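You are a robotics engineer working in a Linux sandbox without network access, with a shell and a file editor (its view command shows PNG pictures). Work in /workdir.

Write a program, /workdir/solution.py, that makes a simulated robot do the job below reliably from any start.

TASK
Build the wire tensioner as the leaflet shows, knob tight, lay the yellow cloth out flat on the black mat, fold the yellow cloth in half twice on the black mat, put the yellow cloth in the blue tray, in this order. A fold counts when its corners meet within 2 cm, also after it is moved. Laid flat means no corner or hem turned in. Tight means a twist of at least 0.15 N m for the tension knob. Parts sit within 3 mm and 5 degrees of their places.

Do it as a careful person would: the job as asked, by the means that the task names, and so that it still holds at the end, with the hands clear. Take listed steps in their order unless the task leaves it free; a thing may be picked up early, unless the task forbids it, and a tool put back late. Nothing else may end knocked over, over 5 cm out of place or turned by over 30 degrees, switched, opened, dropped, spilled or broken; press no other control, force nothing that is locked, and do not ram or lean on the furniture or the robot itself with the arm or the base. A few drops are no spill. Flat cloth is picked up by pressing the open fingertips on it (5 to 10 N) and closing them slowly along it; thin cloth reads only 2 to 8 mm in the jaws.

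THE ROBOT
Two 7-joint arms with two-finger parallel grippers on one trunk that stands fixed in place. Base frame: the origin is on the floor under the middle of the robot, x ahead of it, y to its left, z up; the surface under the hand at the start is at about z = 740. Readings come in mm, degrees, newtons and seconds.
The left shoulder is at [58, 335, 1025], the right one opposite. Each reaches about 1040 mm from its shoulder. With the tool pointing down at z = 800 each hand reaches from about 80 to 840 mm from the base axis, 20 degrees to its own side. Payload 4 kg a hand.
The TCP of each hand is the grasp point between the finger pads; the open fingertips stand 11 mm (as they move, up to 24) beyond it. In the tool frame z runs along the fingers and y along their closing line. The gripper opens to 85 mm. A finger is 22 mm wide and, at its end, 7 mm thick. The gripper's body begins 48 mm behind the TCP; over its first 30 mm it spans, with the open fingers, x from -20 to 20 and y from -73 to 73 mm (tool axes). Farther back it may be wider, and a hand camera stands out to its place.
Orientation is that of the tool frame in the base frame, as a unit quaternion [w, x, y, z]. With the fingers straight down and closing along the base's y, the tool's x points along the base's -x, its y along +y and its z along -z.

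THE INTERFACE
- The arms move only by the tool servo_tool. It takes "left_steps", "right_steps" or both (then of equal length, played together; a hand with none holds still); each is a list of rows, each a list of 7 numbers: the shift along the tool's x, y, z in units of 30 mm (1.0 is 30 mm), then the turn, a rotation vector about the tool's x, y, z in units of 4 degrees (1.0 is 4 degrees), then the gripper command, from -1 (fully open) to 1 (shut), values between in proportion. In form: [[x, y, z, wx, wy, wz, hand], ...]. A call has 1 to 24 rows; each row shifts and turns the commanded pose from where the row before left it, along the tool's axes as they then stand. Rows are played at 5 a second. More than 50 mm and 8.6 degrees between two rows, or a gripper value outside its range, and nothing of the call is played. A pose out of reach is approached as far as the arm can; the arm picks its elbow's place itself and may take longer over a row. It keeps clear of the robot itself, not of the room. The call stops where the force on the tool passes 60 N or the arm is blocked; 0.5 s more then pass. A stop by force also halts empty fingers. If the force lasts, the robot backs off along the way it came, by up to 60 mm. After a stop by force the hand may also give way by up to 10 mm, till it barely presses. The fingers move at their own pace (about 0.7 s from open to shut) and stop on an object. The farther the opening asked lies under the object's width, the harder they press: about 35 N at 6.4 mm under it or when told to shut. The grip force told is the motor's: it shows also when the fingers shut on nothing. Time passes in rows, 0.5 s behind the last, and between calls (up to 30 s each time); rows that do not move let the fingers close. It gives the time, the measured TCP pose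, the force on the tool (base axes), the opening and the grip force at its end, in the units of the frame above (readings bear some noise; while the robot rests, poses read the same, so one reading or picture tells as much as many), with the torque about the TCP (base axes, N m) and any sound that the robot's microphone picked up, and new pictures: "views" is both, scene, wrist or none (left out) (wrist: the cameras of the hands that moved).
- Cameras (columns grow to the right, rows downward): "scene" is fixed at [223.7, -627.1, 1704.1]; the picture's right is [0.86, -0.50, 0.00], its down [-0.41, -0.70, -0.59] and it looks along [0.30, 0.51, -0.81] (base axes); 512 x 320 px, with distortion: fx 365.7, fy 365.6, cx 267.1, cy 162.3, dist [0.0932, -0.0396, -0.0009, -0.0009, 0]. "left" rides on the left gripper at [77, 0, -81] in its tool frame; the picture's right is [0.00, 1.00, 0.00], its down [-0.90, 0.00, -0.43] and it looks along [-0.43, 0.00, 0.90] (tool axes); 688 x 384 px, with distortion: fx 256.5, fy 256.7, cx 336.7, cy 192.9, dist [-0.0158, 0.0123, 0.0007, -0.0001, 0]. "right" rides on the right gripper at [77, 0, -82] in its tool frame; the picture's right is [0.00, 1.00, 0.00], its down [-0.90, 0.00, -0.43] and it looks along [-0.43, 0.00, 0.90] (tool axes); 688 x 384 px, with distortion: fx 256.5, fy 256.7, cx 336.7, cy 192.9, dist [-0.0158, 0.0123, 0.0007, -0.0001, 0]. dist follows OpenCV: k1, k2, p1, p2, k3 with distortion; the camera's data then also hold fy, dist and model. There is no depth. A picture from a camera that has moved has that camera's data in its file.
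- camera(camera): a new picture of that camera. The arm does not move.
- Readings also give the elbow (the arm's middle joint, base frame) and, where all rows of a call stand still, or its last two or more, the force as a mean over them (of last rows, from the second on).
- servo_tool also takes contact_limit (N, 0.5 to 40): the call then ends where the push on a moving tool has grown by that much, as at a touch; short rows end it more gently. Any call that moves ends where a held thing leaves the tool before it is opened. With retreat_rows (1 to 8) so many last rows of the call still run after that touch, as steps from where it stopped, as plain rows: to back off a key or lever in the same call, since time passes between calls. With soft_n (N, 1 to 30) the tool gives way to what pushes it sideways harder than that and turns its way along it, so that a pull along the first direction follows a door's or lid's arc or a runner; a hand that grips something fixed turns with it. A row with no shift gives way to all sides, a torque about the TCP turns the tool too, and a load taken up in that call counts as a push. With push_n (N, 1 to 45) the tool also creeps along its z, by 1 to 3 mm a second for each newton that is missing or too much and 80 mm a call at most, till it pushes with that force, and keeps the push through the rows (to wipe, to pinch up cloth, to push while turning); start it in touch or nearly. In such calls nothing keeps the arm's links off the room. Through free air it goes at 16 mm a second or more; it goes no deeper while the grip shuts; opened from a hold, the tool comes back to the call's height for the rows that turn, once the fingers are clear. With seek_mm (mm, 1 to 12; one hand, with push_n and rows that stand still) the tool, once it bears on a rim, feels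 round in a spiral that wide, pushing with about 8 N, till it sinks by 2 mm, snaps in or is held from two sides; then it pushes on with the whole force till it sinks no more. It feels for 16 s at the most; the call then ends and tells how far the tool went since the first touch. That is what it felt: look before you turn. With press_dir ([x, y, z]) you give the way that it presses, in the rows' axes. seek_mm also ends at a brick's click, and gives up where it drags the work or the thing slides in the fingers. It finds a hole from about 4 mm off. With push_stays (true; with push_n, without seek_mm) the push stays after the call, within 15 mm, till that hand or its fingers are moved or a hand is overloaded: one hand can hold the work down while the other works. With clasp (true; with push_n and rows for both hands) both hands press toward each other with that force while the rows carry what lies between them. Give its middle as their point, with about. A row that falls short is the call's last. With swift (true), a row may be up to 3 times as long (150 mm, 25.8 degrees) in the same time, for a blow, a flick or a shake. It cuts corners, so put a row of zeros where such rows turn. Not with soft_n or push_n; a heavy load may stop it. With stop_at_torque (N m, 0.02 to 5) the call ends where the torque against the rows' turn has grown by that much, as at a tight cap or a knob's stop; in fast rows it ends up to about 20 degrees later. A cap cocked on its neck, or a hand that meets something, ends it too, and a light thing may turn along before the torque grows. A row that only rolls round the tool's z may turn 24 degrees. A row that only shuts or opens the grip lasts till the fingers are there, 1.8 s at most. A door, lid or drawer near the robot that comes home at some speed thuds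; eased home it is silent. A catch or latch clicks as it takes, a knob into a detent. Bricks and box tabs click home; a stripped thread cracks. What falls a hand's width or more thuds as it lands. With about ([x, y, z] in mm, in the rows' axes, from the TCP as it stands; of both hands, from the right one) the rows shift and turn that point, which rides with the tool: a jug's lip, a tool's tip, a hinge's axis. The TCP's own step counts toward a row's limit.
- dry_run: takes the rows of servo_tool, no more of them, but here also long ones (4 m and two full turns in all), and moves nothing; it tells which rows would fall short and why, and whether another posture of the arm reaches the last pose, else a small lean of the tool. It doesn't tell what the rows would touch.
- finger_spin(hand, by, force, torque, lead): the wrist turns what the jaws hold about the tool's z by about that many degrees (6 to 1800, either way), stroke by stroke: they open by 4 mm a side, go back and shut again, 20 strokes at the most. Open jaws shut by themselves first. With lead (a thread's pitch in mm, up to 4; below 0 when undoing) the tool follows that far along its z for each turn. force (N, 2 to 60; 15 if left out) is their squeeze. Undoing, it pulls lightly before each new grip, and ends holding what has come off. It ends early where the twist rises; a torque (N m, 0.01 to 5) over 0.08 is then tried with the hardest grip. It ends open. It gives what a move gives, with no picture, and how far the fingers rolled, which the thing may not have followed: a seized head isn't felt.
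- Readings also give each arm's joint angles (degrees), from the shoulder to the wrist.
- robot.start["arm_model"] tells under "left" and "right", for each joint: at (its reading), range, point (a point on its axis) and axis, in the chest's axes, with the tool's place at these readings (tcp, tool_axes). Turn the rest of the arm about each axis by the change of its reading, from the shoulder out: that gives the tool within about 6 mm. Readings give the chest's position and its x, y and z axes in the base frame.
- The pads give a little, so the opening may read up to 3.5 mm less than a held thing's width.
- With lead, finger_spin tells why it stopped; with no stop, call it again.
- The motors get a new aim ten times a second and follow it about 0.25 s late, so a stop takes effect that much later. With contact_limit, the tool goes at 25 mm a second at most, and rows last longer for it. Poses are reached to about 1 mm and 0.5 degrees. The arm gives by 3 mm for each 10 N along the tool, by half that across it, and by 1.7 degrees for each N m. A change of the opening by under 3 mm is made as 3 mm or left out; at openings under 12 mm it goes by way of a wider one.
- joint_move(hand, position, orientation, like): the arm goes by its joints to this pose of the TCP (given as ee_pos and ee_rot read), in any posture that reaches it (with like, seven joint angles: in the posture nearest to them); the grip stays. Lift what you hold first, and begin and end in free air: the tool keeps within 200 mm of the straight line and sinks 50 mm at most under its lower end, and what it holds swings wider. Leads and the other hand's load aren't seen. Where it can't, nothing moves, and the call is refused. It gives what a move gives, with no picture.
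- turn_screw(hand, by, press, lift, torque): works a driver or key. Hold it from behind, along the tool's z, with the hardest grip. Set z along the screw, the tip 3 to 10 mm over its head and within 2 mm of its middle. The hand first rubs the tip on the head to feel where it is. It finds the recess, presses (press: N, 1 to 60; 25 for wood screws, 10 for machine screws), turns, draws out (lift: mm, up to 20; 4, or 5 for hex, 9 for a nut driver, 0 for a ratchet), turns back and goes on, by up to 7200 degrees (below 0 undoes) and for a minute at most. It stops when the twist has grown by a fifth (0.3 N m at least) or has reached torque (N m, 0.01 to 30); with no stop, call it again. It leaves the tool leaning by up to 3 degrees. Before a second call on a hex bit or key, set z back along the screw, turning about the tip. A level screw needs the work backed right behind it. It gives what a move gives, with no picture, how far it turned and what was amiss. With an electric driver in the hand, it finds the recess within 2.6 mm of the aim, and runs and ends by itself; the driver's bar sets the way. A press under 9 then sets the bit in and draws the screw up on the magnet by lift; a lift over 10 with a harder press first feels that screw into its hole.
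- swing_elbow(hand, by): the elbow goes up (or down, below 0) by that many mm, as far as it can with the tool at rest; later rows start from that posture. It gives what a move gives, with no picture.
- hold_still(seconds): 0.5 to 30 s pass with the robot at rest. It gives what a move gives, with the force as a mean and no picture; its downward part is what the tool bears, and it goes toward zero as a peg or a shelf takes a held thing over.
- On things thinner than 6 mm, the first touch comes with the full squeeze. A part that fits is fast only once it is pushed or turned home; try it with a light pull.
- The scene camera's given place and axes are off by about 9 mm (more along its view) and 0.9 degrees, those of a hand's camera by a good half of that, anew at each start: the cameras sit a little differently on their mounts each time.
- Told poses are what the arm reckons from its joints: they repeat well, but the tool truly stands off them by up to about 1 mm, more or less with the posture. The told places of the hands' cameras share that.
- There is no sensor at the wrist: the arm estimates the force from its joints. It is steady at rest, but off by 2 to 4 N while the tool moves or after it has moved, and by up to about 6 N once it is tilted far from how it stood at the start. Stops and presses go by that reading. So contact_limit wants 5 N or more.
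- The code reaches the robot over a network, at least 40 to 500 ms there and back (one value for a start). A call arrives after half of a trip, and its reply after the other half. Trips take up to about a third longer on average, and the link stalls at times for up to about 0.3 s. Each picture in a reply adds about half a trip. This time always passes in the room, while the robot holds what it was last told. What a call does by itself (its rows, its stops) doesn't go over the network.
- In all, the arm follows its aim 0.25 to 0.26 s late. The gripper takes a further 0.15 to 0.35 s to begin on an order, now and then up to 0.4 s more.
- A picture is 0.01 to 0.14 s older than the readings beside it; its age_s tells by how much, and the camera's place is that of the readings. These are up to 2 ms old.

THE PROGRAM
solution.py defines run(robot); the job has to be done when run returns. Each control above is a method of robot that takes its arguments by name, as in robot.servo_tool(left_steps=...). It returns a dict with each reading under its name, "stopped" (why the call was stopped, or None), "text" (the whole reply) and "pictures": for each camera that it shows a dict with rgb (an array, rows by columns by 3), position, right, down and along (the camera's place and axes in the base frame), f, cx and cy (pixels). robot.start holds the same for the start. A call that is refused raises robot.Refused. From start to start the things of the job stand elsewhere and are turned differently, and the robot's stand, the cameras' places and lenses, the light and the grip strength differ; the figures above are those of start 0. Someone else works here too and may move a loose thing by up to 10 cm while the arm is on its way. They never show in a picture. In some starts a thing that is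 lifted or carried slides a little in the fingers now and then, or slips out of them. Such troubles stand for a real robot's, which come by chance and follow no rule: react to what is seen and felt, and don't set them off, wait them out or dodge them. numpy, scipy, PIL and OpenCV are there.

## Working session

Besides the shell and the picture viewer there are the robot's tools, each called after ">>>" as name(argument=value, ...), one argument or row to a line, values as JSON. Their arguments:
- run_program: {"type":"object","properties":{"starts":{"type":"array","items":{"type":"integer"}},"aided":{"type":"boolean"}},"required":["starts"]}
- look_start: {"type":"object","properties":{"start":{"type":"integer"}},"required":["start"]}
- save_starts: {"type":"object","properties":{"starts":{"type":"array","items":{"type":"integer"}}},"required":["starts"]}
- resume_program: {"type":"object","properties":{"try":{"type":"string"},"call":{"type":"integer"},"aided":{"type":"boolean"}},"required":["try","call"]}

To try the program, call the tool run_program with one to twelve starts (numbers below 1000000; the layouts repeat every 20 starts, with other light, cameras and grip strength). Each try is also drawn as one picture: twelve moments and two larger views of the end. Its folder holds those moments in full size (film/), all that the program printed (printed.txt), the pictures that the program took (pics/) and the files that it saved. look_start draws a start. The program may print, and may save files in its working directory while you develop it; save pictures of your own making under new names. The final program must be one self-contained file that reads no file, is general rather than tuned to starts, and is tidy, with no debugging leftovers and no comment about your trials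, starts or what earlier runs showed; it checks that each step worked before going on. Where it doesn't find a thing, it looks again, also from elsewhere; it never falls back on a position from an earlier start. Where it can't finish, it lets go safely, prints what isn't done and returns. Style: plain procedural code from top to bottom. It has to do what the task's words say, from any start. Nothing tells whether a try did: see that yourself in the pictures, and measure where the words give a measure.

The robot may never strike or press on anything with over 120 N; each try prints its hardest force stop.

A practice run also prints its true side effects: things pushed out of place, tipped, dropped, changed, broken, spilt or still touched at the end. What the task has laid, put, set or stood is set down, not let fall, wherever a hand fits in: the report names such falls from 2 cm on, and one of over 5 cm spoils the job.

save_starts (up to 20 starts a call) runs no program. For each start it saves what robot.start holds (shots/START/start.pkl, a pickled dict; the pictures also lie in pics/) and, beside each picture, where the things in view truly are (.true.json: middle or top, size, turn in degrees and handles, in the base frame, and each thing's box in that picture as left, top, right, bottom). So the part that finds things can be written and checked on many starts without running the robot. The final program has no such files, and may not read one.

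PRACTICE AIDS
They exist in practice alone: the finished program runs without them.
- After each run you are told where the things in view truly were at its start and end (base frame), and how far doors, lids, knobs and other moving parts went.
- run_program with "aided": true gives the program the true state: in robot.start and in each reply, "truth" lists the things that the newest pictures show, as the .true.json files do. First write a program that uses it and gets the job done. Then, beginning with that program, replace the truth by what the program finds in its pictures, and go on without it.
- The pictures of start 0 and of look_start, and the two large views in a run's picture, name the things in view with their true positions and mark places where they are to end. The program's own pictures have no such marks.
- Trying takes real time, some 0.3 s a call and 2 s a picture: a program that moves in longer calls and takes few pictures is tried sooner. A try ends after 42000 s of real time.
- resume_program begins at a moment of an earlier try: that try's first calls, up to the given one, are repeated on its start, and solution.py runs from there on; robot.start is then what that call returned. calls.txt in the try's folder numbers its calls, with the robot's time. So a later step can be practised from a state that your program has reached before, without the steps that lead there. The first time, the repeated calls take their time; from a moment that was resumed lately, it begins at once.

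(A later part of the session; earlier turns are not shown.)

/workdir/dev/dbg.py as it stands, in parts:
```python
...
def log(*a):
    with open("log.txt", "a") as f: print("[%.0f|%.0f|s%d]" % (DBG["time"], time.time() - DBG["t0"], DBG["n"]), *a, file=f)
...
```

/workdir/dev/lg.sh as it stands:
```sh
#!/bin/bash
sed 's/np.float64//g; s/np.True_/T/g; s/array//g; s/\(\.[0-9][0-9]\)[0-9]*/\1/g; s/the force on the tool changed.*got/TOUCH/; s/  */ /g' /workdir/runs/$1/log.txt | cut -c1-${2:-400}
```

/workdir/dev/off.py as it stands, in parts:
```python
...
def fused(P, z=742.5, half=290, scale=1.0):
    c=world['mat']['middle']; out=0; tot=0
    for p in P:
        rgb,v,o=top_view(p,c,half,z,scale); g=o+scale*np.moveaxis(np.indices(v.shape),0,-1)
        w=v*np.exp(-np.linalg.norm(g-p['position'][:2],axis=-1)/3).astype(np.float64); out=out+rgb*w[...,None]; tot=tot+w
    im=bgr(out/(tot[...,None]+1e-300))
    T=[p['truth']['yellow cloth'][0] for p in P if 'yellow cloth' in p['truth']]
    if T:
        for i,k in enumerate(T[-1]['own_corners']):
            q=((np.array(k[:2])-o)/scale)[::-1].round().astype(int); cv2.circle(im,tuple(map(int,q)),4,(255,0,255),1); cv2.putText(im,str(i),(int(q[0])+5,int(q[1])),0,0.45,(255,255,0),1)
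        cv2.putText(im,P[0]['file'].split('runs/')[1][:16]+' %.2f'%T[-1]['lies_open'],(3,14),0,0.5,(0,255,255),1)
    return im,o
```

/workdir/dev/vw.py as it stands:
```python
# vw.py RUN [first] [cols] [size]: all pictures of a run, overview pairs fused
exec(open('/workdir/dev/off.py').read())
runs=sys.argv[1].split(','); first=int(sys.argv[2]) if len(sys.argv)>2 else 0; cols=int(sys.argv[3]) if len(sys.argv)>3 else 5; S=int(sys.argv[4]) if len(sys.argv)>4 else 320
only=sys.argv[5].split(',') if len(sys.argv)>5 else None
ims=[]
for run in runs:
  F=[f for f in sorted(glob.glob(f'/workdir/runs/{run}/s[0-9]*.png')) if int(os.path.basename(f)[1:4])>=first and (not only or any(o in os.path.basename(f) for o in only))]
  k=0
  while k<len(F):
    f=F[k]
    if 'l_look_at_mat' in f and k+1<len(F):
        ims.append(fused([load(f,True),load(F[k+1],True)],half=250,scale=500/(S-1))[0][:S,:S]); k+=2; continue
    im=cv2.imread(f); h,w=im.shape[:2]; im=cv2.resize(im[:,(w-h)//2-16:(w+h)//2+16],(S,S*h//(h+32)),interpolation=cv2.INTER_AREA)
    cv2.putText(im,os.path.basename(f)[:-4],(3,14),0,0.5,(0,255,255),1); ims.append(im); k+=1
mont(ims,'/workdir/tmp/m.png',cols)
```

>>> run_program(
  starts=[20,21,22,23,24,25,26,27,28,30,32,34],
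  aided=true,
)

```text
start 20: the program ran to its end; ended at 484 s after 204 calls; force stops 0; side effects: none; picture: runs/040_start20/film.png
truly, at the start (base frame, mm): tensioner foot middle [398.0, -181.0, 791.0], turned -71.0 degrees; pressure disc middle [688.0, -153.0, 744.0], turned 79.0 degrees; felt pad middle [470.0, -303.0, 745.0], turned 131.0 degrees; felt pad middle [611.0, -285.0, 745.0], turned 156.0 degrees; pressure disc middle [634.0, -407.0, 744.0], turned 159.0 degrees; buffer sleeve middle [743.0, -267.0, 751.0], turned 164.0 degrees; thrust collar middle [453.0, -411.0, 744.0], turned 44.0 degrees; tension knob middle [607.0, -191.0, 748.0], turned -126.0 degrees; yellow cloth middle [811.0, 379.0, 760.0], its own corners [[813.0, 460.0, 781.0], [708.0, 413.0, 745.0], [788.0, 282.0, 776.0], [894.0, 334.0, 745.0]], 25% lying open; black mat top [545.0, 100.0, 742.0], turned -90.0 degrees; tray top [470.0, 471.0, 744.0], turned -89.0 degrees; blue tray middle [470.0, 471.0, 752.0], turned -89.0 degrees
truly, at the end (base frame, mm): tensioner foot middle [398.0, -181.0, 791.0], turned -71.0 degrees; pressure disc middle [688.0, -153.0, 744.0], turned 79.0 degrees; felt pad middle [470.0, -303.0, 745.0], turned 131.0 degrees; felt pad middle [611.0, -285.0, 745.0], turned 156.0 degrees; pressure disc middle [634.0, -407.0, 744.0], turned 159.0 degrees; buffer sleeve middle [743.0, -267.0, 751.0], turned 164.0 degrees; thrust collar middle [453.0, -411.0, 744.0], turned 44.0 degrees; tension knob middle [607.0, -191.0, 748.0], turned -126.0 degrees; yellow cloth middle [465.0, 464.0, 749.0], its own corners [[519.0, 365.0, 754.0], [545.0, 401.0, 746.0], [528.0, 374.0, 745.0], [530.0, 381.0, 746.0]], 29% lying open;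 black mat top [545.0, 100.0, 742.0], turned -90.0 degrees; tray top [470.0, 471.0, 744.0], turned -89.0 degrees; blue tray middle [470.0, 471.0, 752.0], turned -89.0 degrees

start 21: the program ran to its end; ended at 534 s after 194 calls; force stops 0; side effects: tn cloth is still touched; picture: runs/040_start21/film.png
truly, at the start (base frame, mm): tensioner foot middle [402.0, -233.0, 791.0], turned -157.0 degrees; pressure disc middle [393.0, -350.0, 744.0], turned 137.0 degrees; felt pad middle [288.0, -354.0, 745.0], turned 46.0 degrees; felt pad middle [550.0, -394.0, 745.0], turned 79.0 degrees; pressure disc middle [550.0, -464.0, 744.0], turned 156.0 degrees; buffer sleeve middle [527.0, -237.0, 751.0], turned 157.0 degrees; thrust collar middle [288.0, -413.0, 744.0], turned -134.0 degrees; tension knob middle [431.0, -470.0, 748.0], turned 67.0 degrees; yellow cloth middle [593.0, 425.0, 760.0], its own corners [[636.0, 494.0, 781.0], [523.0, 507.0, 745.0], [524.0, 354.0, 776.0], [641.0, 344.0, 745.0]], 24% lying open; black mat top [445.0, 50.0, 742.0], turned -90.0 degrees; tray top [377.0, 417.0, 744.0], turned -89.0 degrees; white tub middle [592.0, 426.0, 760.0], turned -90.0 degrees; blue tray middle [377.0, 417.0, 752.0], turned -89.0 degrees; tensioner leaflet middle [781.0, -292.0, 873.0], turned -92.0 degrees
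truly, at the end (base frame, mm): tensioner foot middle [402.0, -233.0, 791.0], turned -157.0 degrees; pressure disc middle [393.0, -350.0, 744.0], turned 137.0 degrees; felt pad middle [288.0, -354.0, 745.0], turned 46.0 degrees; felt pad middle [550.0, -394.0, 745.0], turned 79.0 degrees; pressure disc middle [550.0, -464.0, 744.0], turned 156.0 degrees; buffer sleeve middle [527.0, -237.0, 751.0], turned 157.0 degrees; thrust collar middle [288.0, -413.0, 744.0], turned -134.0 degrees; tension knob middle [431.0, -470.0, 748.0], turned 67.0 degrees; yellow cloth middle [504.0, 60.0, 744.0], its own corners [[645.0, 238.0, 743.0], [353.0, 220.0, 743.0], [365.0, -115.0, 744.0], [635.0, -99.0, 743.0]], 99% lying open; black mat top [445.0, 50.0, 742.0], turned -90.0 degrees; tray top [377.0, 417.0, 744.0], turned -89.0 degrees; tensioner leaflet middle [782.0, -293.0, 873.0], turned -92.0 degrees; blue tray middle [377.0, 417.0, 752.0], turned -89.0 degrees; white tub middle [592.0, 426.0, 760.0], turned -90.0 degrees

start 22: the program ran to its end; ended at 320 s after 139 calls; force stops 0; side effects: tn cloth is still touched; picture: runs/040_start22/film.png
truly, at the start (base frame, mm): tensioner foot middle [730.0, -352.0, 791.0], turned -84.0 degrees; pressure disc middle [565.0, -306.0, 744.0], turned -170.0 degrees; felt pad middle [549.0, -450.0, 745.0], turned -151.0 degrees; felt pad middle [720.0, -216.0, 745.0], turned -149.0 degrees; pressure disc middle [447.0, -293.0, 744.0], turned -89.0 degrees; buffer sleeve middle [615.0, -361.0, 751.0], turned -172.0 degrees; thrust collar middle [632.0, -200.0, 744.0], turned -26.0 degrees; tension knob middle [371.0, -294.0, 748.0], turned -21.0 degrees; yellow cloth middle [722.0, 377.0,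 760.0], its own corners [[750.0, 453.0, 781.0], [636.0, 443.0, 745.0], [669.0, 293.0, 776.0], [785.0, 308.0, 745.0]], 25% lying open; black mat top [545.0, 50.0, 742.0], turned -90.0 degrees; tray top [473.0, 447.0, 744.0], turned -84.0 degrees; blue tray middle [473.0, 447.0, 752.0], turned -84.0 degrees; white tub middle [720.0, 377.0, 760.0], turned -79.0 degrees
truly, at the end (base frame, mm): tensioner foot middle [730.0, -352.0, 791.0], turned -84.0 degrees; pressure disc middle [565.0, -306.0, 744.0], turned -170.0 degrees; felt pad middle [549.0, -450.0, 745.0], turned -151.0 degrees; felt pad middle [720.0, -216.0, 745.0], turned -149.0 degrees; pressure disc middle [447.0, -293.0, 744.0], turned -89.0 degrees; buffer sleeve middle [615.0, -361.0, 751.0], turned -172.0 degrees; thrust collar middle [632.0, -200.0, 744.0], turned -26.0 degrees; tension knob middle [371.0, -294.0, 748.0], turned -21.0 degrees; yellow cloth middle [586.0, -33.0, 751.0], its own corners [[593.0, 21.0, 747.0], [560.0, -57.0, 743.0], [545.0, -49.0, 743.0], [581.0, -22.0, 750.0]], 33% lying open; black mat top [545.0, 50.0, 742.0], turned -90.0 degrees; tray top [473.0, 447.0, 744.0], turned -84.0 degrees; blue tray middle [473.0, 447.0, 752.0], turned -84.0 degrees; white tub middle [720.0, 377.0, 760.0], turned -79.0 degrees; tensioner leaflet middle [932.0, -369.0, 873.0], turned -90.0 degrees

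start 23: the program ran to its end; ended at 370 s after 137 calls; force stops 1, the hardest at 66 N; side effects: tn cloth is still touched; picture: runs/040_start23/film.png
truly, at the start (base frame, mm): tensioner foot middle [490.0, -413.0, 791.0], turned -176.0 degrees; pressure disc middle [415.0, -210.0, 744.0], turned -37.0 degrees; felt pad middle [583.0, -259.0, 745.0], turned -68.0 degrees; felt pad middle [514.0, -241.0, 745.0], turned 12.0 degrees; pressure disc middle [647.0, -254.0, 744.0], turned 130.0 degrees; buffer sleeve middle [655.0, -356.0, 751.0], turned -46.0 degrees; thrust collar middle [652.0, -477.0, 744.0], turned 154.0 degrees; tension knob middle [749.0, -205.0, 748.0], turned -91.0 degrees; yellow cloth middle [859.0, 369.0, 760.0], its own corners [[889.0, 444.0, 781.0], [775.0, 437.0, 745.0], [804.0, 286.0, 776.0], [921.0, 298.0, 745.0]], 24% lying open; black mat top [595.0, 50.0, 742.0], turned -90.0 degrees; tray top [522.0, 398.0, 744.0], turned -91.0 degrees; blue tray middle [522.0, 398.0, 752.0], turned -91.0 degrees
truly, at the end (base frame, mm): tensioner foot middle [490.0, -413.0, 791.0], turned -176.0 degrees; pressure disc middle [415.0, -210.0, 744.0], turned -37.0 degrees; felt pad middle [583.0, -259.0, 745.0], turned -68.0 degrees; felt pad middle [514.0, -241.0, 745.0], turned 12.0 degrees; pressure disc middle [647.0, -254.0, 744.0], turned 130.0 degrees; buffer sleeve middle [655.0, -356.0, 751.0], turned -46.0 degrees; thrust collar middle [652.0, -477.0, 744.0], turned 154.0 degrees; tension knob middle [749.0, -205.0, 748.0], turned -91.0 degrees; yellow cloth middle [580.0, -26.0, 750.0], its own corners [[564.0, -50.0, 745.0], [562.0, -51.0, 743.0], [656.0, 20.0, 784.0], [716.0, 17.0, 743.0]],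 38% lying open; black mat top [595.0, 50.0, 742.0], turned -90.0 degrees; tray top [528.0, 380.0, 744.0], turned -90.0 degrees; tensioner leaflet middle [928.0, -290.0, 873.0], turned -98.0 degrees; blue tray middle [528.0, 380.0, 752.0], turned -90.0 degrees

start 24: the program ran to its end; ended at 711 s after 227 calls; force stops 0; side effects: tn cloth is still touched; picture: runs/040_start24/film.png
truly, at the start (base frame, mm): tensioner foot middle [449.0, -151.0, 793.0], turned -47.0 degrees; pressure disc middle [615.0, -355.0, 744.0], turned 159.0 degrees; felt pad middle [322.0, -369.0, 745.0], turned 55.0 degrees; felt pad middle [251.0, -208.0, 745.0], turned -72.0 degrees; pressure disc middle [372.0, -280.0, 744.0], turned -3.0 degrees; buffer sleeve middle [503.0, -319.0, 751.0], turned 49.0 degrees; thrust collar middle [314.0, -231.0, 744.0], turned -3.0 degrees; tension knob middle [619.0, -211.0, 748.0], turned 51.0 degrees; yellow cloth middle [699.0, 408.0, 760.0], its own corners [[774.0, 438.0, 781.0], [691.0, 516.0, 745.0], [601.0, 392.0, 776.0], [690.0, 315.0, 745.0]], 25% lying open; black mat top [445.0, 100.0, 742.0], turned -90.0 degrees; tray top [351.0, 457.0, 744.0], turned -91.0 degrees; white tub middle [699.0, 410.0, 760.0], turned -127.0 degrees; blue tray middle [351.0, 457.0, 752.0], turned -91.0 degrees
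truly, at the end (base frame, mm): tensioner foot middle [449.0, -151.0, 793.0], turned -47.0 degrees; pressure disc middle [615.0, -355.0, 744.0], turned 159.0 degrees; thrust collar middle [314.0, -231.0, 744.0], turned -3.0 degrees; yellow cloth middle [472.0, 116.0, 744.0], its own corners [[642.0, 273.0, 743.0], [617.0, -4.0, 743.0], [307.0, -32.0, 745.0], [312.0, 258.0, 749.0]], 99% lying open; black mat top [445.0, 100.0, 742.0], turned -90.0 degrees; tray top [351.0, 457.0, 744.0], turned -91.0 degrees; blue tray middle [351.0, 457.0, 752.0], turned -91.0 degrees; white tub middle [699.0, 410.0, 760.0], turned -127.0 degrees

start 25: the program ran to its end; ended at 565 s after 210 calls; force stops 0; side effects: tn cloth is still touched; picture: runs/040_start25/film.png
truly, at the start (base frame, mm): tensioner foot middle [416.0, -389.0, 791.0], turned -11.0 degrees; pressure disc middle [308.0, -316.0, 744.0], turned -61.0 degrees; felt pad middle [314.0, -499.0, 745.0], turned 151.0 degrees; felt pad middle [328.0, -237.0, 745.0], turned 141.0 degrees; pressure disc middle [483.0, -291.0, 744.0], turned 178.0 degrees; buffer sleeve middle [630.0, -233.0, 751.0], turned -5.0 degrees; thrust collar middle [573.0, -306.0, 744.0], turned -107.0 degrees; tension knob middle [632.0, -436.0, 748.0], turned 125.0 degrees; yellow cloth middle [627.0, 359.0, 760.0], its own corners [[671.0, 427.0, 781.0], [558.0, 443.0, 745.0], [556.0, 290.0, 776.0], [673.0, 278.0, 745.0]], 24% lying open; black mat top [445.0, 0.0, 742.0], turned -90.0 degrees; tray top [366.0, 401.0, 744.0], turned -83.0 degrees; white tub middle [626.0, 360.0, 760.0], turned -91.0 degrees; blue tray middle [366.0, 401.0, 752.0], turned -83.0 degrees; tensioner leaflet middle [794.0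, -417.0, 873.0], turned -87.0 degrees
truly, at the end (base frame, mm): tensioner foot middle [416.0, -389.0, 791.0], turned -11.0 degrees; pressure disc middle [308.0, -316.0, 744.0], turned -61.0 degrees; felt pad middle [314.0, -499.0, 745.0], turned 151.0 degrees; felt pad middle [328.0, -237.0, 745.0], turned 141.0 degrees; pressure disc middle [483.0, -291.0, 744.0], turned 178.0 degrees; buffer sleeve middle [630.0, -233.0, 751.0], turned -5.0 degrees; thrust collar middle [573.0, -306.0, 744.0], turned -107.0 degrees; tension knob middle [632.0, -436.0, 748.0], turned 125.0 degrees; yellow cloth middle [494.0, 30.0, 745.0], its own corners [[347.0, -148.0, 744.0], [642.0, -126.0, 744.0], [632.0, 189.0, 743.0], [345.0, 192.0, 743.0]], 92% lying open; black mat top [445.0, 0.0, 742.0], turned -90.0 degrees; tray top [366.0, 401.0, 744.0], turned -83.0 degrees; blue tray middle [366.0, 401.0, 752.0], turned -83.0 degrees; tensioner leaflet middle [794.0, -417.0, 873.0], turned -87.0 degrees; white tub middle [626.0, 360.0, 760.0], turned -91.0 degrees

start 26: the program ran to its end; ended at 658 s after 222 calls; force stops 0; side effects: none; picture: runs/040_start26/film.png
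truly, at the start (base frame, mm): tensioner foot middle [398.0, -208.0, 791.0], turned -16.0 degrees; pressure disc middle [503.0, -188.0, 744.0], turned 84.0 degrees; felt pad middle [689.0, -308.0, 745.0], turned 39.0 degrees; felt pad middle [696.0, -168.0, 745.0], turned -150.0 degrees; pressure disc middle [487.0, -310.0, 744.0], turned 32.0 degrees; buffer sleeve middle [622.0, -183.0, 751.0], turned 45.0 degrees; thrust collar middle [594.0, -267.0, 744.0], turned -107.0 degrees; tension knob middle [392.0, -325.0, 748.0], turned 127.0 degrees; yellow cloth middle [707.0, 457.0, 760.0], its own corners [[756.0, 522.0, 781.0], [644.0, 546.0, 745.0], [632.0, 393.0, 776.0], [748.0, 373.0, 745.0]], 24% lying open; black mat top [545.0, 100.0, 742.0], turned -90.0 degrees; tray top [474.0, 465.0, 744.0], turned -96.0 degrees; blue tray middle [474.0, 465.0, 752.0], turned -96.0 degrees; white tub middle [706.0, 458.0, 760.0], turned -95.0 degrees
truly, at the end (base frame, mm): tensioner foot middle [398.0, -208.0, 791.0], turned -16.0 degrees; felt pad middle [689.0, -308.0, 745.0], turned 39.0 degrees; felt pad middle [764.0, -198.0, 745.0], turned -146.0 degrees; pressure disc middle [487.0, -310.0, 744.0], turned 32.0 degrees; buffer sleeve middle [622.0, -183.0, 751.0], turned 45.0 degrees; thrust collar middle [594.0, -267.0, 744.0], turned -107.0 degrees; yellow cloth middle [529.0, 118.0, 744.0], its own corners [[359.0, -33.0, 745.0], [377.0, 261.0, 743.0], [691.0, 268.0, 743.0], [691.0, -32.0, 743.0]], 99% lying open; black mat top [545.0, 100.0, 742.0], turned -90.0 degrees; tray top [474.0, 465.0, 744.0], turned -96.0 degrees; blue tray middle [474.0, 465.0, 752.0], turned -96.0 degrees

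start 27: the program ran to its end; ended at 600 s after 223 calls; force stops 0; side effects: none; picture: runs/040_start27/film.png
truly, at the start (base frame, mm): tensioner foot middle [486.0, -234.0, 791.0], turned 132.0 degrees; pressure disc middle [556.0, -361.0, 744.0], turned -122.0 degrees; felt pad middle [447.0, -463.0, 745.0], turned -173.0 degrees; felt pad middle [431.0, -367.0, 745.0], turned 151.0 degrees; pressure disc middle [716.0, -202.0, 744.0], turned 176.0 degrees; buffer sleeve middle [775.0, -232.0, 751.0], turned 165.0 degrees; thrust collar middle [585.0, -473.0, 744.0], turned -74.0 degrees; tension knob middle [659.0, -416.0, 748.0], turned 99.0 degrees; yellow cloth middle [771.0, 382.0, 760.0], its own corners [[839.0, 426.0, 781.0], [742.0, 486.0, 745.0], [679.0, 346.0, 776.0], [781.0, 289.0, 745.0]], 24% lying open; black mat top [595.0, 50.0, 742.0], turned -90.0 degrees; tray top [502.0, 408.0, 744.0], turned -91.0 degrees; blue tray middle [502.0, 408.0, 752.0], turned -91.0 degrees
truly, at the end (base frame, mm): tensioner foot middle [486.0, -234.0, 791.0], turned 132.0 degrees; pressure disc middle [556.0, -361.0, 744.0], turned -122.0 degrees; felt pad middle [447.0, -463.0, 745.0], turned -173.0 degrees; felt pad middle [431.0, -367.0, 745.0], turned 151.0 degrees; pressure disc middle [716.0, -202.0, 744.0], turned 176.0 degrees; buffer sleeve middle [775.0, -232.0, 751.0], turned 165.0 degrees; thrust collar middle [585.0, -473.0, 744.0], turned -74.0 degrees; tension knob middle [659.0, -416.0, 748.0], turned 99.0 degrees; yellow cloth middle [541.0, 93.0, 751.0], its own corners [[513.0, 28.0, 743.0], [704.0, 212.0, 743.0], [546.0, 18.0, 743.0], [359.0, 18.0, 759.0]], 59% lying open; black mat top [595.0, 50.0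, 742.0], turned -90.0 degrees; tray top [502.0, 408.0, 744.0], turned -91.0 degrees; blue tray middle [502.0, 408.0, 752.0], turned -91.0 degrees

start 28: the program ran to its end; ended at 520 s after 202 calls; force stops 1, the hardest at 66 N; side effects: tn cloth is still touched; picture: runs/040_start28/film.png
truly, at the start (base frame, mm): tensioner foot middle [299.0, -270.0, 791.0], turned 57.0 degrees; pressure disc middle [535.0, -383.0, 744.0], turned -142.0 degrees; felt pad middle [616.0, -297.0, 745.0], turned -73.0 degrees; felt pad middle [419.0, -187.0, 746.0], turned 84.0 degrees; pressure disc middle [332.0, -376.0, 744.0], turned -38.0 degrees; buffer sleeve middle [493.0, -266.0, 751.0], turned 159.0 degrees; thrust collar middle [358.0, -438.0, 744.0], turned 125.0 degrees; tension knob middle [493.0, -190.0, 748.0], turned 89.0 degrees; yellow cloth middle [733.0, 326.0, 760.0], its own corners [[756.0, 403.0, 781.0], [643.0, 388.0, 745.0], [684.0, 240.0, 776.0], [799.0, 260.0, 745.0]], 25% lying open; black mat top [445.0, 50.0, 742.0], turned -90.0 degrees; tray top [369.0, 403.0, 744.0], turned -91.0 degrees; blue tray middle [369.0, 403.0, 752.0], turned -91.0 degrees
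truly, at the end (base frame, mm): tensioner foot middle [299.0, -270.0, 791.0], turned 57.0 degrees; pressure disc middle [535.0, -383.0, 744.0], turned -142.0 degrees; felt pad middle [616.0, -297.0, 745.0], turned -73.0 degrees; thrust collar middle [358.0, -438.0, 744.0], turned 125.0 degrees; yellow cloth middle [494.0, -12.0, 751.0], its own corners [[527.0, -72.0, 745.0], [523.0, -65.0, 743.0], [488.0, 8.0, 758.0], [500.0, -21.0, 773.0]], 28% lying open; black mat top [445.0, 50.0, 742.0], turned -90.0 degrees; tray top [363.0, 380.0, 744.0], turned -90.0 degrees; tensioner leaflet middle [791.0, -278.0, 873.0], turned -96.0 degrees; blue tray middle [363.0, 380.0, 752.0], turned -90.0 degrees; white tub middle [731.0, 326.0, 760.0], turned -75.0 degrees

start 30: the program ran to its end; ended at 602 s after 223 calls; force stops 0; side effects: tn cloth is still touched; picture: runs/040_start30/film.png
truly, at the start (base frame, mm): tensioner foot middle [468.0, -150.0, 793.0], turned -10.0 degrees; pressure disc middle [525.0, -419.0, 744.0], turned -177.0 degrees; felt pad middle [356.0, -339.0, 745.0], turned 144.0 degrees; felt pad middle [588.0, -216.0, 745.0], turned 177.0 degrees; pressure disc middle [494.0, -319.0, 744.0], turned 139.0 degrees; buffer sleeve middle [736.0, -186.0, 751.0], turned -16.0 degrees; thrust collar middle [748.0, -394.0, 744.0], turned -44.0 degrees; tension knob middle [676.0, -169.0, 748.0], turned -130.0 degrees; yellow cloth middle [824.0, 419.0, 760.0], its own corners [[891.0, 464.0, 781.0], [793.0, 523.0, 745.0], [732.0, 382.0, 776.0], [835.0, 326.0, 745.0]], 24% lying open; black mat top [545.0, 100.0, 742.0], turned -90.0 degrees; tray top [477.0, 448.0, 744.0], turned -89.0 degrees; blue tray middle [477.0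, 448.0, 752.0], turned -89.0 degrees
truly, at the end (base frame, mm): tensioner foot middle [468.0, -150.0, 793.0], turned -10.0 degrees; pressure disc middle [525.0, -419.0, 744.0], turned -177.0 degrees; felt pad middle [356.0, -339.0, 745.0], turned 144.0 degrees; felt pad middle [588.0, -216.0, 745.0], turned 177.0 degrees; pressure disc middle [494.0, -319.0, 744.0], turned 139.0 degrees; buffer sleeve middle [736.0, -186.0, 751.0], turned -16.0 degrees; thrust collar middle [748.0, -394.0, 744.0], turned -44.0 degrees; tension knob middle [676.0, -169.0, 748.0], turned -130.0 degrees; yellow cloth middle [501.0, 120.0, 744.0], its own corners [[645.0, 305.0, 745.0], [347.0, 281.0, 743.0], [375.0, -57.0, 743.0], [658.0, -32.0, 752.0]], 100% lying open; black mat top [545.0, 100.0, 742.0], turned -90.0 degrees; tray top [477.0, 448.0, 744.0], turned -89.0 degrees; blue tray middle [477.0, 448.0, 752.0], turned -89.0 degrees

start 32: the program ran to its end; ended at 438 s after 177 calls; force stops 0; side effects: none; picture: runs/040_start32/film.png
truly, at the start (base frame, mm): tensioner foot middle [411.0, -223.0, 791.0], turned -16.0 degrees; pressure disc middle [368.0, -351.0, 744.0], turned -94.0 degrees; felt pad middle [426.0, -445.0, 745.0], turned -41.0 degrees; felt pad middle [451.0, -339.0, 745.0], turned -40.0 degrees; pressure disc middle [633.0, -401.0, 744.0], turned -124.0 degrees; buffer sleeve middle [563.0, -366.0, 751.0], turned 67.0 degrees; thrust collar middle [556.0, -221.0, 744.0], turned -55.0 degrees; tension knob middle [513.0, -309.0, 748.0], turned 173.0 degrees; yellow cloth middle [759.0, 366.0, 760.0], its own corners [[760.0, 447.0, 781.0], [656.0, 399.0, 745.0], [736.0, 269.0, 776.0], [841.0, 322.0, 745.0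]], 25% lying open; black mat top [495.0, 50.0, 742.0], turned -90.0 degrees; tray top [417.0, 417.0, 744.0], turned -96.0 degrees; blue tray middle [417.0, 417.0, 752.0], turned -96.0 degrees; white tub middle [757.0, 366.0, 760.0], turned -59.0 degrees; tensioner leaflet middle [862.0, -350.0, 873.0], turned -89.0 degrees
truly, at the end (base frame, mm): tensioner foot middle [411.0, -223.0, 791.0], turned -16.0 degrees; pressure disc middle [368.0, -351.0, 744.0], turned -94.0 degrees; felt pad middle [426.0, -445.0, 745.0], turned -41.0 degrees; felt pad middle [451.0, -339.0, 745.0], turned -40.0 degrees; pressure disc middle [633.0, -401.0, 744.0], turned -124.0 degrees; buffer sleeve middle [563.0, -366.0, 751.0], turned 67.0 degrees; thrust collar middle [556.0, -221.0, 744.0], turned -55.0 degrees; tension knob middle [513.0, -309.0, 748.0], turned 173.0 degrees; yellow cloth middle [475.0, 69.0, 745.0], its own corners [[552.0, -88.0, 743.0], [523.0, 203.0, 753.0], [555.0, 211.0, 769.0], [550.0, -83.0, 745.0]], 52% lying open; black mat top [495.0, 50.0, 742.0], turned -90.0 degrees; tray top [417.0, 417.0, 744.0], turned -96.0 degrees; blue tray middle [417.0, 417.0, 752.0], turned -96.0 degrees; white tub middle [757.0, 366.0, 760.0], turned -59.0 degrees

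start 34: the program ran to its end; ended at 453 s after 173 calls; force stops 0; side effects: none; picture: runs/040_start34/film.png
truly, at the start (base frame, mm): tensioner foot middle [469.0, -342.0, 791.0], turned -137.0 degrees; pressure disc middle [577.0, -414.0, 744.0], turned 88.0 degrees; felt pad middle [513.0, -531.0, 745.0], turned 113.0 degrees; felt pad middle [735.0, -361.0, 745.0], turned 47.0 degrees; pressure disc middle [594.0, -339.0, 744.0], turned -137.0 degrees; buffer sleeve middle [679.0, -408.0, 751.0], turned -51.0 degrees; thrust collar middle [675.0, -245.0, 744.0], turned 8.0 degrees; tension knob middle [735.0, -263.0, 748.0], turned -120.0 degrees; yellow cloth middle [756.0, 369.0, 760.0], its own corners [[794.0, 441.0, 781.0], [679.0, 446.0, 745.0], [692.0, 293.0, 776.0], [810.0, 292.0, 745.0]], 25% lying open; black mat top [595.0, 0.0, 742.0], turned -90.0 degrees; tray top [526.0, 374.0, 744.0], turned -86.0 degrees; blue tray middle [526.0, 374.0, 752.0], turned -86.0 degrees
truly, at the end (base frame, mm): tensioner foot middle [469.0, -342.0, 791.0], turned -137.0 degrees; pressure disc middle [577.0, -414.0, 744.0], turned 88.0 degrees; felt pad middle [513.0, -531.0, 745.0], turned 113.0 degrees; felt pad middle [735.0, -361.0, 745.0], turned 47.0 degrees; pressure disc middle [594.0, -339.0, 744.0], turned -137.0 degrees; buffer sleeve middle [679.0, -408.0, 751.0], turned -51.0 degrees; thrust collar middle [675.0, -245.0, 744.0], turned 8.0 degrees; tension knob middle [735.0, -263.0, 748.0], turned -120.0 degrees; yellow cloth middle [514.0, 373.0, 750.0], its own corners [[596.0, 318.0, 751.0], [587.0, 291.0, 745.0], [589.0, 284.0, 747.0], [578.0, 299.0, 749.0]], 29% lying open; black mat top [595.0, 0.0,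 742.0], turned -90.0 degrees; tray top [526.0, 374.0, 744.0], turned -86.0 degrees; blue tray middle [526.0, 374.0, 752.0], turned -86.0 degrees
```

```bash
cd /workdir/dev && cat > sm.py <<'EOF'
# sm.py RUN: short account of each start's cloth work
import sys,glob,re,os
for d in sorted(glob.glob(f'/workdir/runs/{sys.argv[1]}_start*'),key=lambda d:int(d.split('start')[-1])):
    out=[]
    for l in open(d+'/log.txt'):
        l=l.replace('np.float64','').replace('np.True_','True').replace('np.False_','False'); t=re.match(r'\[(\d+)\|\d+\|s(\d+)\] (.*)',l)
        if not t: continue
        s,b=t.group(2),t.group(3)
        if b.startswith('VIEW'): out.append('s%s:%s'%(s,b.split(']] ')[1].split()[0]))
        elif b.startswith('choice'):
            m=re.search(r'\((True|False), (-?\d+), \(?(-?1)\.0\)?, (\d+)[.0]*, (True|False)',b)
            out[-1]+=('D' if m.group(1)=='False' else 'R' if m.group(5)=='True' else 'H')+('+' if m.group(3)=='1' else '-') if m else 'drape'
        elif b.startswith('pull'): out[-1]+='P'
        elif re.match('FLAT|FAIL|TROUBLE|CHECK|END|hover|short|!!|DONE|RETRY',b): out.append('<'+b[:70]+'>')
    print(d.split('start')[-1],' '.join(out))
EOF
python3 sm.py 040
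```

```text
20 s22:0.26drape s24:0.44D+ s26:0.52H- s28:0.79R+ s30:0.87R- s32:0.89P s34:0.98R+ s36:0.99P s38:1.0 <FLAT> <short [(array([390., 261., 773., 270.,  -0., -25.]), array([418., 261.> <CHECK1 True> <CHECK2 True 25 [[0, 0, 0], [2, 6, 5], [3, 11, 20], [-9, -5, 23]]> <TROUBLE the blue tray was not found>
21 s22:0.32drape s24:0.39D+ s26:0.5H- s28:0.78R- s30:0.98R- s32:0.91P s34:0.97R+ s36:0.95P s38:1.0R- s40:0.92P s42:0.99R+ s44:0.98P s46:1.0R- s48:0.92P s50:0.98R+ s52:0.99P <TROUBLE the cloth does not lie flat>
22 s22:0.33drape s24:0.33drape s26:0.46D+ s28:0.58H- s30:0.98 <FLAT> <CHECK1 True> <FAIL fold2>
23 <short [(array([700., 190., 772., 120.,   0.,   0.]), array([702., 187.> s22:0.32drape s24:0.55D+ s26:0.52H- s28:0.91R+ s30:0.98P s32:1.0 <FLAT> <CHECK1 True> <!! stopped in row 8 (left hand): the force on the tool passed its limi> <FAIL fold2>
24 s22:0.37drape s24:0.37D+ <!! stopped in row 5 (left hand): the held thing left the tool; the com> s26:0.52H- s28:0.71H- s30:0.8H- s32:0.67H- s34:0.75drape s36:0.48D+ s38:0.49drape s40:0.31drape s42:0.3D+ s44:0.4H- s46:0.67H+ s48:0.92R- s50:0.97R- s52:0.96R- <TROUBLE the cloth does not lie flat>
25 s22:0.34drape s24:0.44D+ s26:0.44H- s28:0.77R- s30:0.77R+ <!! stopped in row 4 (right hand): the held thing left the tool; the co> <short [(array([ 191.,  166., 1067.,   89.,    0.,    0.]), array([550.> s32:0.68H- s34:0.6drape s36:0.48drape s38:0.49D+ <!! stopped in row 5 (right hand): the held thing left the tool; the co> <short [(array([ 231.,  184., 1025.,   95.,    0.,    0.]), array([587.> s40:0.42drape s42:0.42D+ s44:0.47H- s46:0.84P s48:0.94R- s50:0.84P s52:0.92R+ <TROUBLE the cloth does not lie flat>
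26 s22:0.26drape s24:0.39D+ <!! stopped in row 6 (left hand): the held thing left the tool; the com> s26:0.66H- s28:0.95R- s30:0.95H+ s32:0.92R- <!! stopped in row 3 (left hand): the held thing left the tool; the com> <short [(array([ 761.,  252., 1069.,   82.,   -2.,  -14.]), array([463.> s34:0.42drape s36:0.36D+ s38:0.39H- s40:0.43drape s42:0.34D+ <!! stopped in row 7 (left hand): the held thing left the tool; the com> s44:0.55H- s46:0.92R- s48:1.0H+ s50:0.91P s52:0.95R- <TROUBLE the cloth does not lie flat>
27 s22:0.29drape s24:0.47D+ <!! stopped in row 6 (left hand): the held thing left the tool; the com> s26:0.41H- s28:0.82R- s30:0.89R+ s32:0.84P s34:0.93R- s36:0.94R- s38:0.91H+ s40:0.89R+ s42:0.84H- s44:0.96R- s46:0.94H+ s48:0.84R+ s50:0.82R+ s52:0.59D+ <TROUBLE the cloth does not lie flat>
28 s22:0.31drape s24:0.54D+ s26:0.51H- s28:0.62D+ <!! stopped in row 5 (left hand): the held thing left the tool; the com> s30:0.52H- s32:0.75R+ s34:0.98P s36:1.0R- s38:0.91P s40:0.97R+ s42:1.0P s44:1.0R- s46:0.92P s48:1.0 <FLAT> <short [(array([390., 213., 772., 270.,  -0., -25.]), array([404., 214.> <CHECK1 True> <!! stopped in row 2 (left hand): the force on the tool passed its limi> <FAIL fold2>
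30 <short [(array([ 847.,  441., 1098.,  187.,    4.,  -28.]), array([ 850> s23:0.3drape s25:0.45D+ <!! stopped in row 7 (left hand): the held thing left the tool; the com> s27:0.43drape s29:0.42D+ <!! stopped in row 6 (left hand): the held thing left the tool; the com> s31:0.52H- s33:0.72H+ s35:0.85H- s37:0.83R+ s39:0.85R- <!! stopped in row 2 (right hand): the held thing left the tool; the co> s41:0.35drape s43:0.44D+ s45:0.46H- s47:0.81R+ s49:0.95P s51:1.0R- s53:0.98P <TROUBLE the cloth does not lie flat>
32 s22:0.32drape s24:0.36drape s26:0.37D+ <!! stopped in row 6 (left hand): the held thing left the tool; the com> s28:0.5H- s30:0.82R+ s32:0.95P s34:1.0R- s36:0.95R+ s38:0.99R+ s40:1.0 <FLAT> <CHECK1 True> <FAIL fold2>
34 s22:0.39drape s24:0.51D+ s26:0.46H- s28:0.75R+ s30:0.9R+ s32:0.96P s34:1.0 <FLAT> <CHECK1 True> <CHECK2 True 12 [[0, 0, 0], [3, -6, 2], [-9, -4, 3], [0, 3, 6]]> <END 35 [[0, 0, 0], [2, -7, 2], [-9, 8, 4], [9, 27, 6]]>
```

```bash
cd /workdir/dev && for s in 20 21 24 25 26 28 30 32 34; do echo == $s; ./lg.sh 040_start$s | grep -E "flat\?|true" | sed 's/^\[[0-9]*|[0-9]*|//' | paste - - | awk '$4>=0.96' | cut -c1-170; done
```

```text
== 20
s34] true open 0.98 top 21 short [3, 10, 6, 15]	s34] flat? [ 2.7 10. -0.2 9.4] True 14.8 0.94 [(2.8), (2.4), (0.7), (3.3)]
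s36] true open 0.99 top 16 short [22, 1, 6, 10]	s36] flat? [ 3.8 7.6 22.7 -0.8] True 8.2 0.96 [(3.1), (3.0), (1.9), (4.0)]
s38] true open 1.00 top 10 short [2, 2, 0, 5]	s38] flat? [-3.4 3. 1.1 2.1] True 8.5 0.99 [(2.3), (2.8), (3.1), (3.5)]
== 21
s30] true open 0.98 top 11 short [12, 15, 15, 25]	s30] flat? [13.7 -1.2 21.1 12.1] False 6.8 0.96 [(4.3), (2.4), (1.0), (3.8)]
s34] true open 0.97 top 21 short [4, 12, 1, 6]	s34] flat? [-0.7 5.9 3.5 10.7] False 17.2 0.95 [(6.0), (3.7), (4.3), (2.2)]
s38] true open 1.00 top 6 short [0, 3, -1, 3]	s38] flat? [-2.8 2.3 -0. 2.1] True 8.2 0.99 [(3.2), (3.9), (5.7), (3.9)]
s42] true open 0.99 top 19 short [0, 11, -2, 3]	s42] flat? [-3.2 3. -0.1 10.4] True 15.1 0.96 [(3.0), (4.8), (4.7), (4.5)]
s44] true open 0.98 top 13 short [19, 4, 4, 7]	s44] flat? [ 3.3 6.4 18.8 1.9] True 5.6 0.97 [(3.0), (4.2), (3.3), (4.5)]
s46] true open 1.00 top 7 short [2, 4, 0, 3]	s46] flat? [-1.9 0.9 4.3 1.9] True 6.0 0.99 [(2.9), (3.6), (4.4), (4.8)]
s50] true open 0.98 top 20 short [2, 10, -2, 3]	s50] flat? [-1.7 1.1 2.5 8.6] True 15.1 0.96 [(3.7), (4.3), (3.2), (4.9)]
s52] true open 0.99 top 14 short [20, 4, 5, 5]	s52] flat? [ 4.3 4. 20.1 3.6] True 6.0 0.97 [(3.3), (3.8), (2.3), (5.0)]
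== 24
s50] true open 0.97 top 13 short [37, 50, 9, 18]	s50] flat? [46.3 3.4 14.5 9. ] False 4.2 0.94 [(3.7), (1.3), (2.3)]
s52] true open 0.96 top 24 short [22, 44, 4, 20]	s52] flat? [-0.4 33.5 1.4 19.5] False 32.8 0.93 [(4.2), (2.7), (3.4)]
== 25
== 26
s48] true open 1.00 top 12 short [5, 11, 10, 2]	s48] flat? [ 0.7 0.1 8.3 10.2] False 11.3 0.97 [(4.6), (4.7), (3.4), (0.6)]
== 28
s34] true open 0.98 top 13 short [6, 3, 14, 12]	s34] flat? [ 5. 13.1 13.1 4.6] True 5.5 0.95 [(2.2), (0.8), (2.6), (3.3)]
s36] true open 1.00 top 9 short [-1, 6, -1, 2]	s36] flat? [-3.5 1.4 -1.4 5.5] True 10.4 0.99 [(1.6), (0.7), (2.9), (2.7)]
s40] true open 0.97 top 24 short [-1, 12, 3, 1]	s40] flat? [-3.2 0.9 4.6 12. ] True 19.9 0.94 [(4.0), (1.3), (3.2), (2.1)]
s42] true open 1.00 top 12 short [14, 1, 8, 7]	s42] flat? [13. 7.5 7.7 1.3] True 6.0 0.96 [(3.7), (0.1), (1.7), (2.0)]
s44] true open 1.00 top 6 short [3, 2, 0, 1]	s44] flat? [ 0.8 -0.6 -1.5 1.8] True 8.3 0.99 [(3.0), (1.5), (1.3), (1.9)]
s48] true open 1.00 top 7 short [2, 2, 0, 1]	s48] flat? [1.1 1.9 0.8 1.8] True 6.8 0.99 [(3.9), (1.9), (2.3), (2.3)]
== 30
s51] true open 1.00 top 13 short [9, 7, 5, 4]	s51] flat? [1.5 1.7 5.7 7.9] False 9.5 0.98 [(2.5), (2.9), (4.6), (6.1)]
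s53] true open 0.98 top 15 short [2, 10, 23, 2]	s53] flat? [20.2 1.8 0.1 8.6] True 7.9 0.97 [(1.4), (4.1), (4.5), (4.8)]
== 32
s34] true open 1.00 top 19 short [8, 31, 2, 2]	s34] flat? [-3.7 2.1 0.9 25.8] True 7.6 0.98 [(1.4), (1.9), (2.2), (2.5)]
s38] true open 0.99 top 9 short [22, 23, 10, 5]	s38] flat? [ 5.2 5.5 8.1 17.9] False 6.4 0.96 [(1.2), (0.7), (2.5), (2.7), (2.8)]
s40] true open 1.00 top 10 short [1, 8, 9, 2]	s40] flat? [ 2.4 10. 7. 2.3] True 7.0 0.97 [(2.4), (3.2), (2.4), (3.9)]
== 34
s32] true open 0.96 top 16 short [3, 12, 10, 25]	s32] flat? [10.6 10.6 23.8 4.3] True 11.6 0.93 [(1.8), (1.1), (2.7), (3.5)]
s34] true open 1.00 top 6 short [5, 0, -1, 3]	s34] flat? [0.3 0.1 2.3 5.5] True 10.9 0.98 [(1.9), (1.9), (3.4), (2.2)]
```

```bash
cd /workdir/dev && for s in 20 22 23 28 32 34; do echo == $s; ./lg.sh 040_start$s 250 | sed -n '/FLAT/,$p' | grep -v -E "pinched|FLAT|tray" | sed 's/^\[[0-9]*|[0-9]*|//'; done
```

```text
== 20
s38] short [(([390., 261., 773., 270., -0., -25.]), ([418., 261., 783., 270., -0., -25.])), (([ 390., -53., 773., -270., -0., -25.]), ([ 404., -52., 777., -270., 0., -25.]))] 
s40] FOLD1 [[555, 276, 746], [554, 268, 743], [544, -71, 743], [545, -62, 754]] 0.53 758.0 [85.0, 85.0]
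s40] folded? [-0.9 5.7 1.7 2.4] 1.01 6.6 True
s40] CHECK1 True
s41] raised [[536, 294, 748], [538, 286, 745], [542, -53, 743], [543, -44, 755]] 0.44 855.0 [85.0, 2.3]
s41] hem [535.8 289.9 745.3] [453.5 261.5] [-0.8 0.2 -0.6]
s44] over [[537, 55, 868], [542, 60, 855], [542, -51, 743], [543, -42, 755]] 0.28 873.0 [2.3, 84.6]
s44] end [([541.1, -50. ]), ([392.3, -48.3])]
s46] end [[535, -11, 788], [539, 1, 784], [537, -51, 743], [537, -42, 757]] 0.27 788.0 [2.7, 84.6]
s48] FOLD2 [[529, -56, 766], [541, -40, 763], [538, -51, 743], [540, -45, 748]] 0.27 766.0 [85.0, 84.6]
s48] folded? [-11. 11.3 5.1 2.3] 1.08 8.9 True
s48] CHECK2 True 25 [[0, 0, 0], [2, 6, 5], [3, 11, 20], [-9, -5, 23]]
== 22
s32] FOLD1 [[552, 224, 746], [550, -76, 745], [550, -82, 743], [544, 215, 743]] 0.53 759.0 [85.1, 85.1]
s32] folded? [ 1.2 9.1 5.2 -3.4] 1.04 9.8 True
s32] CHECK1 True
s33] raised [[543, 245, 747], [546, -56, 745], [545, -62, 743], [535, 236, 743]] 0.44 861.0 [85.1, 2.0]
s33] hem [542.9 246.1 744.8] [436.3 203.6] [-0.7 0.2 -0.6]
s33] FAIL fold2
== 23
s34] FOLD1 [[563, -102, 746], [562, -106, 744], [563, 233, 746], [564, 183, 748]] 0.51 772.0 [85.1, 85.1]
s34] folded? [-1.6 -1.6 -6.7 -4.7] 1.00 2.4 True
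s34] CHECK1 True
s35] raised [[562, -96, 747], [561, -100, 745], [562, 241, 750], [559, 202, 745]] 0.46 849.0 [85.1, 2.3]
s35] hem [562.6 237.1 744.8] [466.8 226.7] [-0.7 0.3 -0.7]
s35] !! stopped in row 8 (left hand): the force on the tool passed its limit at 66 N (the readings are from after the stop); the commanded pose is now the measured one
s35] FAIL fold2
== 28
s48] short [(([390., 213., 772., 270., -0., -25.]), ([404., 214., 778., 270., -0., -25.])), (([ 390., -101., 772., -270., -0., -25.]), ([ 390., -100., 772., -270., -0., -25.]))] 
s50] FOLD1 [[531, -121, 744], [527, -113, 743], [544, 223, 743], [544, 219, 745]] 0.54 757.0 [85.1, 85.1]
s50] folded? [ 0.3 4.3 -1.6 2. ] 1.00 5.1 True
s50] CHECK1 True
s51] raised [[531, -111, 744], [527, -103, 743], [537, 236, 748], [538, 230, 748]] 0.46 855.0 [85.1, 2.3]
s51] hem [537.9 233.2 744.9] [444.4 221.1] [-0.7 0.4 -0.6]
s51] !! stopped in row 2 (left hand): the force on the tool passed its limit at 66 N (the readings are from after the stop); the commanded pose is now the measured one
s51] FAIL fold2
== 32
s42] FOLD1 [[552, -88, 743], [523, 203, 753], [555, 211, 769], [550, -83, 745]] 0.52 769.0 [84.7, 85.1]
s42] folded? [-2.4 1.8 1.4 0.8] 1.02 5.4 True
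s42] CHECK1 True
s42] FAIL fold2
== 34
s36] FOLD1 [[589, 172, 743], [589, -128, 743], [593, -134, 746], [586, 167, 745]] 0.53 759.0 [85.3, 85.3]
s36] folded? [ 2. 5.6 -1.1 -2.5] 1.02 9.4 True
s36] CHECK1 True
s37] raised [[575, 195, 745], [585, -107, 743], [588, -112, 746], [573, 188, 748]] 0.44 868.0 [85.3, 2.3]
s37] hem [574.7 192. 745.1] [476.2 155.1] [-0.8 0.2 -0.6]
s40] over [[588, -12, 851], [582, -105, 743], [585, -111, 745], [584, -29, 839]] 0.28 859.0 [2.3, 85.3]
s40] end [([ 583.5, -108.6]), ([ 411.9, -105.2])]
s42] end [[589, -68, 780], [582, -105, 743], [585, -111, 745], [568, -103, 765]] 0.27 787.0 [2.3, 85.3]
s44] FOLD2 [[582, -103, 749], [582, -106, 743], [585, -112, 745], [573, -110, 746]] 0.27 779.0 [85.3, 85.3]
s44] folded? [ 3.8 5.2 7.7 -6.9] 1.09 4.0 True
s44] CHECK2 True 12 [[0, 0, 0], [3, -6, 2], [-9, -4, 3], [0, 3, 6]]
s46] TRAY [[596, 318, 751], [587, 291, 745], [589, 284, 747], [578, 299, 749]] 0.29 783.0 [85.3, 85.3]
s46] END 35 [[0, 0, 0], [2, -7, 2], [-9, 8, 4], [9, 27, 6]]
```

```bash
cd /workdir/dev && python3 vw.py 040_start21 26 5 380
```

```text
(no output)
```

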